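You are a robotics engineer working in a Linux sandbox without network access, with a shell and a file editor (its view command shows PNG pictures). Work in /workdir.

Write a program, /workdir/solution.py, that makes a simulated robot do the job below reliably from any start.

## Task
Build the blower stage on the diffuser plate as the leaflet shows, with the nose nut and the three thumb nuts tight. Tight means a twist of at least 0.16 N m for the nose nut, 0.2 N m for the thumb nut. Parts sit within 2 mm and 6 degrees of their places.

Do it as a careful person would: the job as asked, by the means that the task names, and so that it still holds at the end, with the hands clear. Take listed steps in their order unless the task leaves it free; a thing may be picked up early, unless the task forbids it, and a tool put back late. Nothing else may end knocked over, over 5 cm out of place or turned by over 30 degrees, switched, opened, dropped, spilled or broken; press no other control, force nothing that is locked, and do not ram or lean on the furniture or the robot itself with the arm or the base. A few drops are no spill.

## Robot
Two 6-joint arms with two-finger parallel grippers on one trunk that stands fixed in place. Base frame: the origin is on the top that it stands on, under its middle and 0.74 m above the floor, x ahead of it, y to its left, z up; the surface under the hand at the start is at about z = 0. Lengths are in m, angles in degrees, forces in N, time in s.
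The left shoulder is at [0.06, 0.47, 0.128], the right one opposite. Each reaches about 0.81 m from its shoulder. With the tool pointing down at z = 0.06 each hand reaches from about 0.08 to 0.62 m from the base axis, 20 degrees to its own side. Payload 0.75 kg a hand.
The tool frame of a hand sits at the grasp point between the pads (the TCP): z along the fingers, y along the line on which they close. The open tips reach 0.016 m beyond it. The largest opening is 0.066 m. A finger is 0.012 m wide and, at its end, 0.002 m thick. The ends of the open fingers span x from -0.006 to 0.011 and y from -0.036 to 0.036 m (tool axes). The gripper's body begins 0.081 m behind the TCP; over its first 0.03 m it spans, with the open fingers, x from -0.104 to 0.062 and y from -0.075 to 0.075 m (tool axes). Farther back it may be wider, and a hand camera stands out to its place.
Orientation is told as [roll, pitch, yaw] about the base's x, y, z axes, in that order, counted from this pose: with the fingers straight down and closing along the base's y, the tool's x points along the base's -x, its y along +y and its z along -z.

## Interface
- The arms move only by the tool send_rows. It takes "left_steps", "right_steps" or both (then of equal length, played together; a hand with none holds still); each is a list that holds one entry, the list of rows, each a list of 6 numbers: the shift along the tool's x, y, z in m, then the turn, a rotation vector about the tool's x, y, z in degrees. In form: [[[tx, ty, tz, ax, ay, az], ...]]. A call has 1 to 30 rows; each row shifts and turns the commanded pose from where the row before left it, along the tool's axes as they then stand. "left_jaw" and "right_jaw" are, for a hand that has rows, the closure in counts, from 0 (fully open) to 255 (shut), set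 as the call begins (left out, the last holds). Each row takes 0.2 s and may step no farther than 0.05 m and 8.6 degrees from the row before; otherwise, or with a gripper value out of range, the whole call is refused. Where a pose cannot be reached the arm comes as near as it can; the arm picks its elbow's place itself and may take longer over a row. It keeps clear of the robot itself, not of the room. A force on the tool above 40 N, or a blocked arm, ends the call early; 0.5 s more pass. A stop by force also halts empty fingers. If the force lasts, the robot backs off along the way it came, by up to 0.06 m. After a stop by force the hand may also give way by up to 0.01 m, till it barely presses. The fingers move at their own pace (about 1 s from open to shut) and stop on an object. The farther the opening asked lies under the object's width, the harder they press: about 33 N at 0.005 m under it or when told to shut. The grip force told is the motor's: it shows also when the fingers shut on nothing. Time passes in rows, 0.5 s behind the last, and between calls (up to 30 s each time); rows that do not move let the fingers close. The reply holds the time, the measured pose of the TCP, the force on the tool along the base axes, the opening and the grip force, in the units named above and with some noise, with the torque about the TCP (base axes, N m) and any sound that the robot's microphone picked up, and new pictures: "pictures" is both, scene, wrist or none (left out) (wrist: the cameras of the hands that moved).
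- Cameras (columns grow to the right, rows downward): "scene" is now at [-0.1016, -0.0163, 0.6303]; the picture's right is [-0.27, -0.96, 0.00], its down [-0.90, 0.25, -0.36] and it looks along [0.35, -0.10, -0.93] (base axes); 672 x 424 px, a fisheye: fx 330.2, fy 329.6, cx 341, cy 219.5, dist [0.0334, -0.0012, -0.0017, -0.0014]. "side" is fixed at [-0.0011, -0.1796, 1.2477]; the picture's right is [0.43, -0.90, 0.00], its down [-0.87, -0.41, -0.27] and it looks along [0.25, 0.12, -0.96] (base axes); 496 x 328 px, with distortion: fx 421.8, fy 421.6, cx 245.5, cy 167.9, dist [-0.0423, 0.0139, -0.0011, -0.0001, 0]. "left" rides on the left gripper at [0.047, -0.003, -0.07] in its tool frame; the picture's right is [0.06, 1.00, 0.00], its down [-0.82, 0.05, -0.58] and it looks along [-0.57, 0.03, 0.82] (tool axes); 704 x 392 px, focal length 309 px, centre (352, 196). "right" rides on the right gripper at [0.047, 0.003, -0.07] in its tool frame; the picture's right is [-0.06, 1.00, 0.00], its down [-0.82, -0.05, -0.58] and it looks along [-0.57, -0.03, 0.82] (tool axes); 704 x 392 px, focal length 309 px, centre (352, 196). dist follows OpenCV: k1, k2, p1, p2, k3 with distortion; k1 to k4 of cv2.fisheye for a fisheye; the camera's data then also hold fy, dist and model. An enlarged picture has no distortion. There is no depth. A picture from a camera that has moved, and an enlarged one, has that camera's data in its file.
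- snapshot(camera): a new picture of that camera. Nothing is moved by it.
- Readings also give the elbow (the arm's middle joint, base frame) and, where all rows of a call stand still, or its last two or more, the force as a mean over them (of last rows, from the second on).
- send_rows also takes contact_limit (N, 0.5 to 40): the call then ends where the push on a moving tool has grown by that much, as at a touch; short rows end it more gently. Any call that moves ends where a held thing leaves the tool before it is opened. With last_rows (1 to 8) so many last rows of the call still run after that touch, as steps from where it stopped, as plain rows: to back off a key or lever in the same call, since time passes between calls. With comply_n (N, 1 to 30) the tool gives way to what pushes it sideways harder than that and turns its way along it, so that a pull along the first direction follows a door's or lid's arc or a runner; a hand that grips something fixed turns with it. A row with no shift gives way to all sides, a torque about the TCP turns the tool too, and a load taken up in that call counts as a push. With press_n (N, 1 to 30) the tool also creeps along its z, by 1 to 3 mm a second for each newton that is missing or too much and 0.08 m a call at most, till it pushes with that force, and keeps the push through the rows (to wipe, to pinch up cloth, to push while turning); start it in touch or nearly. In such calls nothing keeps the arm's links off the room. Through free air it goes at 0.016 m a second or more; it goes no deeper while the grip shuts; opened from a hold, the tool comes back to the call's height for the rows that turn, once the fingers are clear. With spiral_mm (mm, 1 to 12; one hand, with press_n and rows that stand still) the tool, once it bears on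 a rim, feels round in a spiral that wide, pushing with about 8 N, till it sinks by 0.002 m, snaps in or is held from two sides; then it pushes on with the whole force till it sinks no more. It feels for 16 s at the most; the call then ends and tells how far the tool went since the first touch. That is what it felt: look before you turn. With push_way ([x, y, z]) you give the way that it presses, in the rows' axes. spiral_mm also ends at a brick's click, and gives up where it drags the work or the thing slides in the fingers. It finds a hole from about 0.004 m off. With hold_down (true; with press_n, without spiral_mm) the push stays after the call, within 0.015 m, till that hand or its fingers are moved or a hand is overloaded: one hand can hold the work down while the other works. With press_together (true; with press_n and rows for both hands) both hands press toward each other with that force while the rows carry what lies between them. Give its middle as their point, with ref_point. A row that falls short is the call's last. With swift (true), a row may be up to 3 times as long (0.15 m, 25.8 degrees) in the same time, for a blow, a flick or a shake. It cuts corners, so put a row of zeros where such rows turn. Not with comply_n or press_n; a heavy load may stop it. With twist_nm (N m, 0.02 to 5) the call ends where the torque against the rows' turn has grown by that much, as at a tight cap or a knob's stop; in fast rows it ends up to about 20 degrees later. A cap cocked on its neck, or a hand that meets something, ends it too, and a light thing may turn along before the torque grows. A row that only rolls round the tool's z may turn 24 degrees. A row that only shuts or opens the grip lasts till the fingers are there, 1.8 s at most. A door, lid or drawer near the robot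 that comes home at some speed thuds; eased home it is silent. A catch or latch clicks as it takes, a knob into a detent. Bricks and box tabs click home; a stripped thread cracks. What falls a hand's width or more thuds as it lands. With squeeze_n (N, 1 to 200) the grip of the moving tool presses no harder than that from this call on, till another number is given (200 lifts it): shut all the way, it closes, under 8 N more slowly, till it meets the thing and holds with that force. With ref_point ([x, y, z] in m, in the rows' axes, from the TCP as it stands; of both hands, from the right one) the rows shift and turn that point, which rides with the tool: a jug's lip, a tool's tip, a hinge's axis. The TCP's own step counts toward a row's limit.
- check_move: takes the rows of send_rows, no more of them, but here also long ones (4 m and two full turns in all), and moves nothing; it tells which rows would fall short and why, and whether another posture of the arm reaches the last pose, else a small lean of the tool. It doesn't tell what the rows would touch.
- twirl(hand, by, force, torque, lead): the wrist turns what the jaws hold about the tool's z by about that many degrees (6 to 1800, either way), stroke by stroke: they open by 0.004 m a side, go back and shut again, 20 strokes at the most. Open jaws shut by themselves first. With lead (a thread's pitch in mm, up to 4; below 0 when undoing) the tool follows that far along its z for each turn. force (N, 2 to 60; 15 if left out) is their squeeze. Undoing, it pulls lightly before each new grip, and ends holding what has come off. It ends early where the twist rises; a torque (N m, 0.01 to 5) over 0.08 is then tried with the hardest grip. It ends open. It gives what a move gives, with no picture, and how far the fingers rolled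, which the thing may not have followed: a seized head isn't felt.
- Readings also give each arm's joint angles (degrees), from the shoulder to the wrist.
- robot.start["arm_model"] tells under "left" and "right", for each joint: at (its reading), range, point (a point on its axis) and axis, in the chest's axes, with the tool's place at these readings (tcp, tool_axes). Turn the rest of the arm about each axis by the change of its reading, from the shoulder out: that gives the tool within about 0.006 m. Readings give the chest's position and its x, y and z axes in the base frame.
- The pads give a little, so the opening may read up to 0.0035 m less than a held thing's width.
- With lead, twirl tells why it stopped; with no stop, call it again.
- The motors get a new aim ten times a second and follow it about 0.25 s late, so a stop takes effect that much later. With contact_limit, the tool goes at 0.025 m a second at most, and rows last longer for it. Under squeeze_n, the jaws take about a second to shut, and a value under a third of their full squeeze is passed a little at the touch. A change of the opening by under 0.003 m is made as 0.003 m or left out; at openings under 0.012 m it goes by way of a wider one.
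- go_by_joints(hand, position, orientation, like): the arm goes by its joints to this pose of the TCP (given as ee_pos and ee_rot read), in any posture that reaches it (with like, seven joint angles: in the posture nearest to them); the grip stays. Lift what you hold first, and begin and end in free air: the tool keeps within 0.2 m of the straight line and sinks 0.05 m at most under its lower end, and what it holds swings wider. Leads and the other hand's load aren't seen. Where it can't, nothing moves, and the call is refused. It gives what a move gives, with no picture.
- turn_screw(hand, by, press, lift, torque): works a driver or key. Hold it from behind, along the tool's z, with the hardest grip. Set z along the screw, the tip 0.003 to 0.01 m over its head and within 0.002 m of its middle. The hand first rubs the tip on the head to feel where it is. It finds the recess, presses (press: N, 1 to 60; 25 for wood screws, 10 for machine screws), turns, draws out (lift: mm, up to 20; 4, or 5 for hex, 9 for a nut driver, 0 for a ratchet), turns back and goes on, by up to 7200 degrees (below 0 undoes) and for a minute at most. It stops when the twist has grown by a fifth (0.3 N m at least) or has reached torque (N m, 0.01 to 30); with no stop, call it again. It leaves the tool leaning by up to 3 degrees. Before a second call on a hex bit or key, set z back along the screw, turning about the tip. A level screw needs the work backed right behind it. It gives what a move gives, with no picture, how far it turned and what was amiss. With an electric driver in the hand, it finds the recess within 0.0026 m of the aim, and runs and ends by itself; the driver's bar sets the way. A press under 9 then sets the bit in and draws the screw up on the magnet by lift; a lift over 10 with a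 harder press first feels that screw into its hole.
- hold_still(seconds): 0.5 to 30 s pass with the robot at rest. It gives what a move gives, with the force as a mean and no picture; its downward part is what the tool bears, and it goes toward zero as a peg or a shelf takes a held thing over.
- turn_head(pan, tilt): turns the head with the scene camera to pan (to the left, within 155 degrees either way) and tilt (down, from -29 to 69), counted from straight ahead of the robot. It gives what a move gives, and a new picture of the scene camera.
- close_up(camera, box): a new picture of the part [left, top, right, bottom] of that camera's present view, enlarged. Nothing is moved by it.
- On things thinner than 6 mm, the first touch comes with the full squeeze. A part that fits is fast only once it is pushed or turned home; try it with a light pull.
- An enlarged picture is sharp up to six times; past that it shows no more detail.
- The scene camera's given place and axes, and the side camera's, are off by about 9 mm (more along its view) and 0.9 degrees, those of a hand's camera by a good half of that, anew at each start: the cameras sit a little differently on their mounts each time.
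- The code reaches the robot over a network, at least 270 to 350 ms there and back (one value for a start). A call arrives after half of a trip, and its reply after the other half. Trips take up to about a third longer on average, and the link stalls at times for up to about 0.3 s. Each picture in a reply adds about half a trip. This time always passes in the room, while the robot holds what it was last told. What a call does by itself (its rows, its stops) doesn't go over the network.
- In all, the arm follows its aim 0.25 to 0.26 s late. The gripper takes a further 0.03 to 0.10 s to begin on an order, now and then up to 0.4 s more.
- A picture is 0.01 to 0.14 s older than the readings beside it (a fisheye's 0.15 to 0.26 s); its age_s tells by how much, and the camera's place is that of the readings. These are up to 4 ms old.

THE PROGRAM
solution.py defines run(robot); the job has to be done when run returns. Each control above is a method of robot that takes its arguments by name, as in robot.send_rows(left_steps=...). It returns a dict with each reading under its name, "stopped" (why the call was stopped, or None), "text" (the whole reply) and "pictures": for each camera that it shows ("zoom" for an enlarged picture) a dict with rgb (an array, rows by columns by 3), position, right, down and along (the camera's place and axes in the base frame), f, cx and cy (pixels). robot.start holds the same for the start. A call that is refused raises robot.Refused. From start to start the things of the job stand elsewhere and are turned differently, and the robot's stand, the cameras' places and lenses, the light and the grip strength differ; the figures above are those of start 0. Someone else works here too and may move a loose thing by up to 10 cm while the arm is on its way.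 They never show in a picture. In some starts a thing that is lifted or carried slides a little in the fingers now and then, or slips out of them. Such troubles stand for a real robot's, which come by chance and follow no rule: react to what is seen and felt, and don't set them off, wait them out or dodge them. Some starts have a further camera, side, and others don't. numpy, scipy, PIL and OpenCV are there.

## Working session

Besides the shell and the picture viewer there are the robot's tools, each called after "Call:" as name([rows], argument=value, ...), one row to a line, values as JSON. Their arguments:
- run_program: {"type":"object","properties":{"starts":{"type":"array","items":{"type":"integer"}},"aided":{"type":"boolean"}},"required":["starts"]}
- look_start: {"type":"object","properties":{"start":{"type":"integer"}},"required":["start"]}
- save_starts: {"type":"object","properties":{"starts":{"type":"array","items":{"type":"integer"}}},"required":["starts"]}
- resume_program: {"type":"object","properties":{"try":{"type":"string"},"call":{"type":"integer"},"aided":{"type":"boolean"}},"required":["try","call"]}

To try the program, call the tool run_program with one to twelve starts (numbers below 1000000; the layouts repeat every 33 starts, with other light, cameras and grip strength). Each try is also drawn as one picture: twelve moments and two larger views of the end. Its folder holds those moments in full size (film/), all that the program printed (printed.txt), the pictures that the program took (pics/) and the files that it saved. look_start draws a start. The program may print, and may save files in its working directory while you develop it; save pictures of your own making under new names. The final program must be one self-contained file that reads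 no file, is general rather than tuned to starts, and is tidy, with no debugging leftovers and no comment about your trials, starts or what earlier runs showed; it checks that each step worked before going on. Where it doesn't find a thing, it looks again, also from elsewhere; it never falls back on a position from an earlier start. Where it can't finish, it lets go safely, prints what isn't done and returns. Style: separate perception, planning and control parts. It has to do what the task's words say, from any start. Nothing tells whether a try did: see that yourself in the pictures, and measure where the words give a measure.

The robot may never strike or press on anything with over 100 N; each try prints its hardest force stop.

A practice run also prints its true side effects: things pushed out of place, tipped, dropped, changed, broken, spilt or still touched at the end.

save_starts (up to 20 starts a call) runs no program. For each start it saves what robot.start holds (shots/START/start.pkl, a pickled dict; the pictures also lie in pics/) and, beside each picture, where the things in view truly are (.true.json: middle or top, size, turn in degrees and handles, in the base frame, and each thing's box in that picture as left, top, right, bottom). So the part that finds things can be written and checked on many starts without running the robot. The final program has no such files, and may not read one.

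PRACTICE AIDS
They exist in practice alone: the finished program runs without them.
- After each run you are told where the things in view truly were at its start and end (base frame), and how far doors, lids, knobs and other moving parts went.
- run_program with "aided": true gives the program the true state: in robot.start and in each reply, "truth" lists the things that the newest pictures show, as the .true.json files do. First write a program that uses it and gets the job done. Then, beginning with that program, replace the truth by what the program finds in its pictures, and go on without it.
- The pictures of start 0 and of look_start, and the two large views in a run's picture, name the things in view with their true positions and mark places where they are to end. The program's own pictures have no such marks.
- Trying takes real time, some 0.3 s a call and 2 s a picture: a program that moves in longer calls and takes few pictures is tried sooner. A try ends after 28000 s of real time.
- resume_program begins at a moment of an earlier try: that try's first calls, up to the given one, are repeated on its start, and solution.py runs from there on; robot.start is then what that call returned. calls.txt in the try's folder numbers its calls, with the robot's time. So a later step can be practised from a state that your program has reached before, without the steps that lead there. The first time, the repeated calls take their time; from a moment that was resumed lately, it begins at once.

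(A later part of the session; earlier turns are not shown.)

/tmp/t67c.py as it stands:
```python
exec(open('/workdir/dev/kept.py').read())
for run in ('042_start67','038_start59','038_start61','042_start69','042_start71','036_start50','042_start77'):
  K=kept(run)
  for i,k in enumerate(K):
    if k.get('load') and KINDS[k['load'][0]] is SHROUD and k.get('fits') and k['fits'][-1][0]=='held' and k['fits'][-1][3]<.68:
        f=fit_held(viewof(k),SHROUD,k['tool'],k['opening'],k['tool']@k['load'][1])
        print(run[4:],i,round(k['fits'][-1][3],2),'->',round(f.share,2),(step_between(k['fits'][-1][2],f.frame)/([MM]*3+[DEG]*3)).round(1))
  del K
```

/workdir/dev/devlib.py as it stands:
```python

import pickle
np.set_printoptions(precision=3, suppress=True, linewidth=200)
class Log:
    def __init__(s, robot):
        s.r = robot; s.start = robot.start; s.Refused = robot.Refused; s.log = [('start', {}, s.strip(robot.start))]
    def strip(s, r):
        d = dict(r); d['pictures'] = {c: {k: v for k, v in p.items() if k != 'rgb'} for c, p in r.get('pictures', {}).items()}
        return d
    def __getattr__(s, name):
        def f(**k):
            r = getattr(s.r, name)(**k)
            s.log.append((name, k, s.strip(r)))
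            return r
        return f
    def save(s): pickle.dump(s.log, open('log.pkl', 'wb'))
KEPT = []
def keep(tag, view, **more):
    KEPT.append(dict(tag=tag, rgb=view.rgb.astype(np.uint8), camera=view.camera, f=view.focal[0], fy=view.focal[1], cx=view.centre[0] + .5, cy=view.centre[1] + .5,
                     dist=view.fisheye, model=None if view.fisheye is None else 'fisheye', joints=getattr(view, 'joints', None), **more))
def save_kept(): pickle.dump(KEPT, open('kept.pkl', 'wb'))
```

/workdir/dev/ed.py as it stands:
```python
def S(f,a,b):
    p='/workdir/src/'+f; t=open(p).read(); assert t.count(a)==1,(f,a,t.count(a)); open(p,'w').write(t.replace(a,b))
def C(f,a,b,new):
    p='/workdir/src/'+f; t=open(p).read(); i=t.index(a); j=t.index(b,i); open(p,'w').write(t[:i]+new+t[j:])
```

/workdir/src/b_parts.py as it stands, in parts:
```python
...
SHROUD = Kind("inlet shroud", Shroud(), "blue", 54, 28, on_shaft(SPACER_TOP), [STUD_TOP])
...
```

View /workdir/v/a.png

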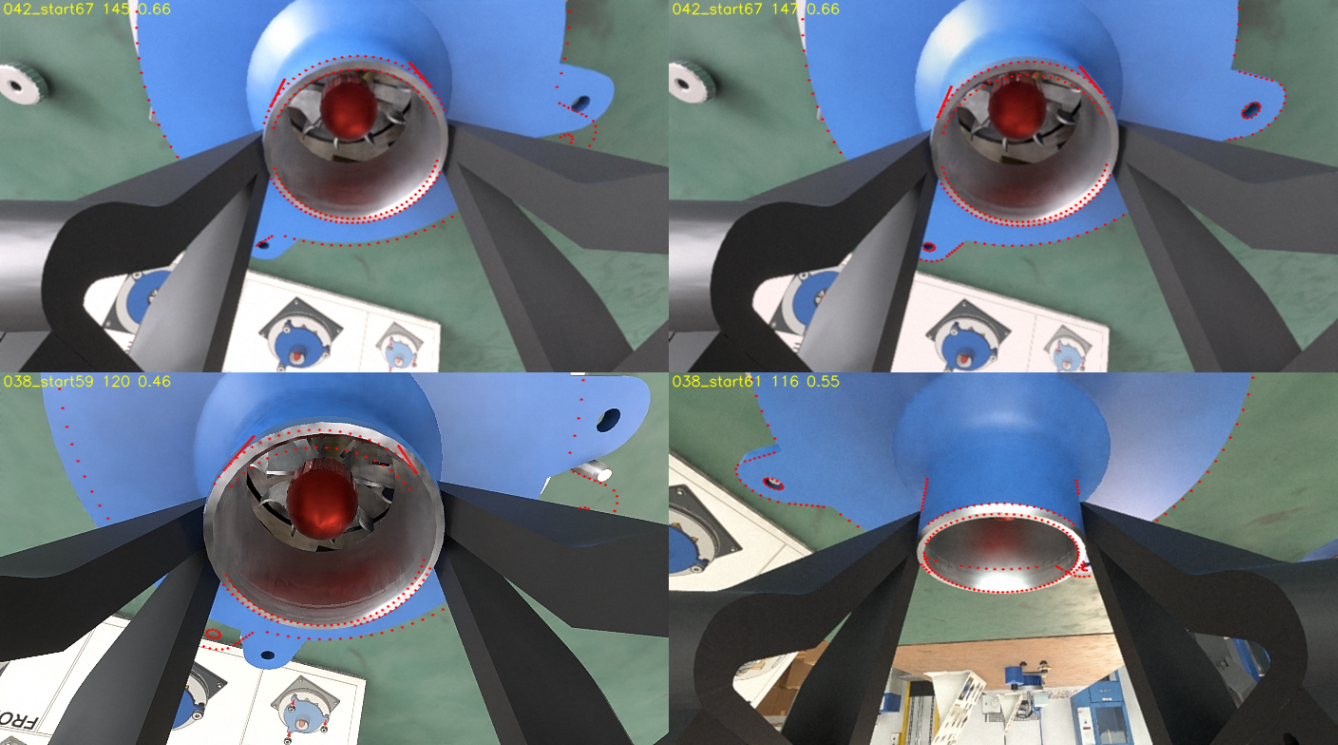

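```bash
cd /workdir; python3 - <<'EOF'
exec(open('dev/ed.py').read())
S('d_see.py','''    """A shape laid over a picture: its pose, and the share of its edges that were found."""

    def __init__(self, frame, share=0.0):
        self.frame, self.share = frame, share''','''    """A shape laid over a picture: its pose, and the number and the share of its edge points that were found."""

    def __init__(self, frame, found=0, sought=1):
        self.frame, self.found, self.share = frame, found, found / sought''')
S('d_see.py','''.sum() / len(points))''','''.sum(), len(points))''')
S('d_see.py','''        return max(fits, key=lambda fit: fit.share)

    def slid''','''        return max(fits, key=lambda fit: fit.found if kind is SHROUD else fit.share)

    def slid''')
EOF
time python3 /tmp/t67c.py
```

```text
start67 144 0.44 -> 0.65 [ 0.4  0.1 -0.5  0.2  0.1 -1.4]
start67 145 0.56 -> 0.6 [-0.4 -0.1  0.2  0.1  0.6 -1.5]
start67 146 0.58 -> 0.73 [ 0.5 -0.  -0.9 -1.2  0.6 -2.3]
start67 147 0.6 -> 0.66 [ 0.2 -0.2 -0.7 -1.3  1.  -2.4]
start67 148 0.56 -> 0.67 [ 0.5 -0.1 -0.9 -1.2  0.5 -2.5]
start67 149 0.56 -> 0.61 [ 0.3  0.1 -0.2  0.1 -0.4 -1.7]
start67 150 0.55 -> 0.6 [ 0.1  0.  -0.   0.1 -0.1 -1.7]
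start67 151 0.55 -> 0.63 [ 0.  -0.   0.  -0.  -0.  -4.9]
start67 152 0.54 -> 0.67 [ 0.6 -0.1 -0.8 -1.2  0.4 -5.1]
start67 153 0.55 -> 0.67 [ 0.1 -0.2  0.  -0.3 -0.2 -5.8]
start67 154 0.57 -> 0.69 [ 0.1 -0.2 -0.  -0.2 -0.2 -5.7]
start67 155 0.54 -> 0.69 [ 0.1 -0.1 -0.6 -1.   1.1 -6.1]
start59 115 0.57 -> 0.78 [ 0.2  0.2 -0.   0.4 -0.3  3. ]
start59 116 0.49 -> 0.73 [ 0.4  0.1  0.1  0.1 -0.5  5.2]
start59 117 0.52 -> 0.72 [ 0.2  0.2 -0.   0.3 -0.2  5.5]
start59 118 0.53 -> 0.74 [ 0.2  0.2  0.   0.3 -0.3  7.6]
start59 119 0.55 -> 0.72 [ 0.3  0.1  0.1  0.1 -0.3  7.5]
start59 120 0.35 -> 0.35 [-3.3  1.7 -1.5  2.7  4.9  3.7]
start59 121 0.42 -> 0.61 [-0.3  0.3 -0.1  0.9  0.4  8.3]
start61 115 0.6 -> 0.6 [ 0.1  0.   0.   0.  -0.   0.1]
start61 116 0.5 -> 0.55 [-0.7 -0.8 -0.2 -1.8  2.4 -0. ]
start61 117 0.51 -> 0.56 [ 0.1 -0.2 -0.  -1.3  2.1  0.1]
start50 133 0.56 -> 0.71 [ 0.1 -0.2 -0.  -0.4 -0.2 -1.5]
start50 134 0.57 -> 0.72 [ 0.1 -0.3  0.  -0.4 -0.1 -1.6]
start50 135 0.56 -> 0.71 [ 0.  -0.3  0.  -0.4 -0.1 -1.6]
start50 136 0.57 -> 0.71 [ 0.1 -0.3  0.  -0.4 -0.2 -1.7]
start50 137 0.54 -> 0.72 [ 0.  -0.1 -0.  -0.1 -0.1 -1.9]
start50 138 0.53 -> 0.7 [ 0.1 -0.3  0.  -0.4 -0.2 -2.2]
start50 139 0.56 -> 0.73 [ 0.1 -0.3 -0.  -0.4 -0.2 -2.4]
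start50 140 0.55 -> 0.71 [ 0.1 -0.3  0.  -0.4 -0.2 -2.5]
start50 141 0.57 -> 0.72 [ 0.1 -0.2 -0.  -0.4 -0.2 -2.9]
start50 142 0.56 -> 0.72 [-0.  -0.   0.  -0.   0.  -3.8]
start50 143 0.56 -> 0.7 [ 0.  -0.  -0.  -0.1 -0.1 -3.9]
real	0m29.342s
user	0m29.688s
sys	0m0.713s
```

```bash
cd /workdir && ls && wc -l src/*.py && python3 dev/lint.py; cat build.sh; cat dev/m_w.py; cat dev/wrap.py | head -80
```

```text
__pycache__
bak
build.sh
dev
mont.py
pics
runs
shots
solution.py
src
start0
v
   137 src/a_base.py
   255 src/b_parts.py
   131 src/c_kin.py
   305 src/d_see.py
   275 src/e_map.py
   118 src/f_stray.py
   444 src/g_plan.py
   256 src/h_ctrl.py
   587 src/j_job.py
  2508 total
stored, never read set()
unknown attrs ['CELL', 'CORNER', 'FLOOR', 'MARGINS', 'OFFSETS', 'ROOMY', 'Refused', 'SHARP', 'SIZE', 'SPREAD', 'STAGE', 'TIGHT', 'WIDE', 'as_euler', 'as_matrix', 'as_rotvec', 'cached_property', 'chain', 'check_move', 'equations', 'from_euler', 'from_iterable', 'from_matrix', 'go_by_joints', 'hold_still', 'islice', 'lru_cache', 'product', 'send_rows', 'start', 'turn_head', 'vertices', 'x']
lines 2508 long []
#!/bin/bash
# ./build.sh [dev files...]  -> solution.py
cd /workdir; cat src/*.py "$@" > solution.py; python3 -m py_compile solution.py
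MAXTR = 12
def main(j):
    try: j.build()
    except Trouble as t: say('GIVEN UP', t); print(LINES[-1][:150])
    j.clear_away(); print(j.left_to_do())

# ---- dev logging wrappers
import time as _time
LINES = []
def say(*a):
    LINES.append(f"{ROBOT.clock():6.0f} #{len(ROBOT.log) - 1} " + ' '.join(str(x) for x in a))
def rel(A, B): return (step_between(A, B) / ([MM] * 3 + [DEG] * 3)).round(1)
def _clock(s):
    for n, k, r in reversed(s.log):
        if isinstance(r, dict) and 'clock' in r: return r['clock']
Log.clock = _clock
def hook(cls, name, after=None, before=None):
    f = getattr(cls, name)
    def g(*a, **k):
        if before: before(*a, **k)
        r = f(*a, **k)
        if after: after(r, *a, **k)
        return r
    setattr(cls, name, g)
def ghook(name, after):
    f = globals()[name]
    def g(*a, **k):
        r = f(*a, **k); after(r, *a, **k); return r
    globals()[name] = g
def pstate(parts): return [(KINDS.index(p.kind), p.frame.copy(), 0) for p in parts if p.kind in KINDS]
def kidx(k): return [x.name for x in KINDS].index(k.name)
def state(j):
    return dict(base=j.bench.base, mat=j.bench.mat, leaflet=j.bench.leaflet, loose=pstate(j.bench.loose), seated=pstate(j.bench.seated), busy=j.busy,
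                load=j.load and (kidx(j.load[0]), j.load[1]), call=len(ROBOT.log) - 1,
                arms={s: dict(rough=a.model.rough_base, unknowns=a.model.unknowns, sightings=list(a.model.sightings), mounts=list(a.mounts), aim=a.aim, shoulder=a.shoulder) for s, a in j.arms.items()})
STATES = []
def checkpoint(j, tag): STATES.append((tag, state(j)))
def _kv(v, arm, picture):
    keep('view', v, side=arm.side, opening=arm.opening, call=len(ROBOT.log) - 1, tool=arm.model.tool(v.joints), state=len(STATES), loose=pstate(JOB.bench.loose), load=JOB.load and (kidx(JOB.load[0]), JOB.load[1])); v.k = KEPT[-1]
hook(Arm, '_view', _kv)
def _fit(tag):
    def f(r, view, kind, *a, **k):
        if hasattr(view, 'k'): view.k.setdefault('fits', []).append((tag, [i for i, x in enumerate(KINDS) if kind in (x, x.shape, x.showing)][0], r.frame, r.share))
        LAST[tag] = r
    return f
LAST = {}
ghook('refit_resting', _fit('rest')); ghook('fit_held', _fit('held'))
ghook('identify', lambda r, view, patch, hidden, t: say('  id', patch.colour, f'{patch.detail:.1f}', (patch.spot[:2] / MM).round(), r and (r.kind.name, round(tilt_of(r.frame) / DEG)), 'v', len(KEPT) - 1))
hook(Eyes, 'sight_plate', lambda r, e, arm, view, load=None: load and say('  sight', r, r and rel(arm.model.sightings[-1][1], LAST['c0'])[:3], r and rel(arm.model.sightings[-1][1], view.camera)[:3]), lambda e, arm, view, load=None: LAST.update(c0=view.camera))
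hook(Eyes, 'confirm', lambda r, e, arm, view, part: say('  confirm', [round(float(f[3]), 2) for f in view.k['fits'][-3:]], rel(LAST['p0'], part.frame), 'v', len(KEPT) - 1), lambda e, arm, view, part: LAST.update(p0=part.frame))
hook(Eyes, 'measure_held', lambda r, e, arm, kind, held: say('  held', round(LAST['held'].share, 2), rel(held, r), 'v', len(KEPT) - 1))
hook(Eyes, 'look_at_seat', lambda r, e, arm, view, part: say('  seated', round(r, 2), rel(part.frame, LAST['rest'].frame), 'v', len(KEPT) - 1))
hook(Job, 'regrip', None, lambda j, arm, kind, place: LAST.update(goal=pose(None, place)))
def _co(j, m):
    checkpoint(j, m.part.kind.name); say('MOVE', len(STATES) - 1, m.part.kind.name, m.side, 'lean', round(m.lean / DEG), 'spin', round(m.spin / DEG), 'w', round(m.width / MM), 'from', (m.part.frame[:2, 3] / MM).round(), 'to', (m.goal[:3, 3] / MM).round(), 'cost', round(m.cost, 1))
hook(Job, 'carry_out', None, _co)
hook(Arm, 'spiral', lambda r, arm, held, goal: say('  spiral', rel(LAST['goal'], arm.tool @ held)))
hook(Job, 'pass_rim', lambda r, j, arm, *a: r or say('  NOT IN', rel(LAST['goal'], arm.tool @ j.load[1])), lambda j, arm, seat, top, offset: LAST.update(goal=raised(seat, top - seat[2, 3])))
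def _sink(r, arm, held, height, slack, force):
    if height < LAST.get('goal', np.eye(4))[2, 3] and JOB.load: say('  sink', LAST['s0'][:3], '->', rel(LAST['goal'], arm.tool @ held), 'aim', round((height - LAST['goal'][2, 3]) / MM, 1))
hook(Arm, 'sink', _sink, lambda arm, held, *a: LAST.update(s0=rel(LAST.get('goal', np.eye(4)), arm.tool @ held)))
hook(Job, 'pick', lambda r, j, arm, m: say('  picked', j.load and round(arm.opening / MM, 1), j.load and round(j.load[1][2, 3] / MM - 15.5, 1), 'elbow', round(arm.joints[2] / DEG)))
hook(Job, 'search', lambda r, j, kinds, n: n and say('searched', n, [len(j.bench.loose_ones(k)) for k in KINDS]), lambda j, kinds, n: n and checkpoint(j, 'search'))
def _tr(j, t):
    if 'work is over' in str(t): return
    say('TROUBLE', t); print(LINES[-1][:130]); LAST['n'] = LAST.get('n', 0) + 1
    if LAST['n'] > globals().get('MAXTR', 99): raise SystemError('dev abort')
hook(Job, 'recover', None, _tr)
def dump():
    ROBOT.save(); pickle.dump(STATES, open('states.pkl', 'wb')); open('lines.txt', 'w').write('\n'.join(LINES) + '\n')
    for k in KEPT: k['rgb'] = cv2.imencode('.jpg', k['rgb'], [cv2.IMWRITE_JPEG_QUALITY, 97, cv2.IMWRITE_JPEG_SAMPLING_FACTOR, cv2.IMWRITE_JPEG_SAMPLING_FACTOR_444])[1]
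    save_kept()
def restore(robot, S):
    r = robot.hold_still(seconds=0.5); robot.start = dict(r, pictures={}, arm_model={s: dict(point=[0, a['shoulder'][:3, 3] - r['chest position']]) for s, a in S['arms'].items()})
    j = Job(robot); j.bench = j.eyes.bench = Bench(S['base'], S['mat'], S['leaflet']); j.busy = S['busy']; j.load = S['load'] and (KINDS[S['load'][0]], S['load'][1])
    j.bench.loose, j.bench.seated = ([Part(KINDS[k], f) for k, f, d in S[n]] for n in ('loose', 'seated'))
    for s, a in j.arms.items():
        A = S['arms'][s]; a.model = ArmModel(s, A['rough']); a.model._adopt(A['unknowns']); a.model.sightings = A['sightings']; a.mounts = A['mounts']; a.aim = A['aim']
    return j
final_run = run
def run(robot):
    global ROBOT, JOB
    ROBOT = Log(robot); t0 = _time.time()
    try:
        JOB = restore(ROBOT, RESUME) if 'RESUME' in globals() else Job(ROBOT)
```

```bash
cd /workdir && rm -rf bak/src_043 && cp -r src bak/src_043 && ./build.sh dev/devlib.py dev/wrap.py dev/m_w.py; df -h . | tail -1
```

```text
/dev/vda        252G  7.0G   75G   9% /
```

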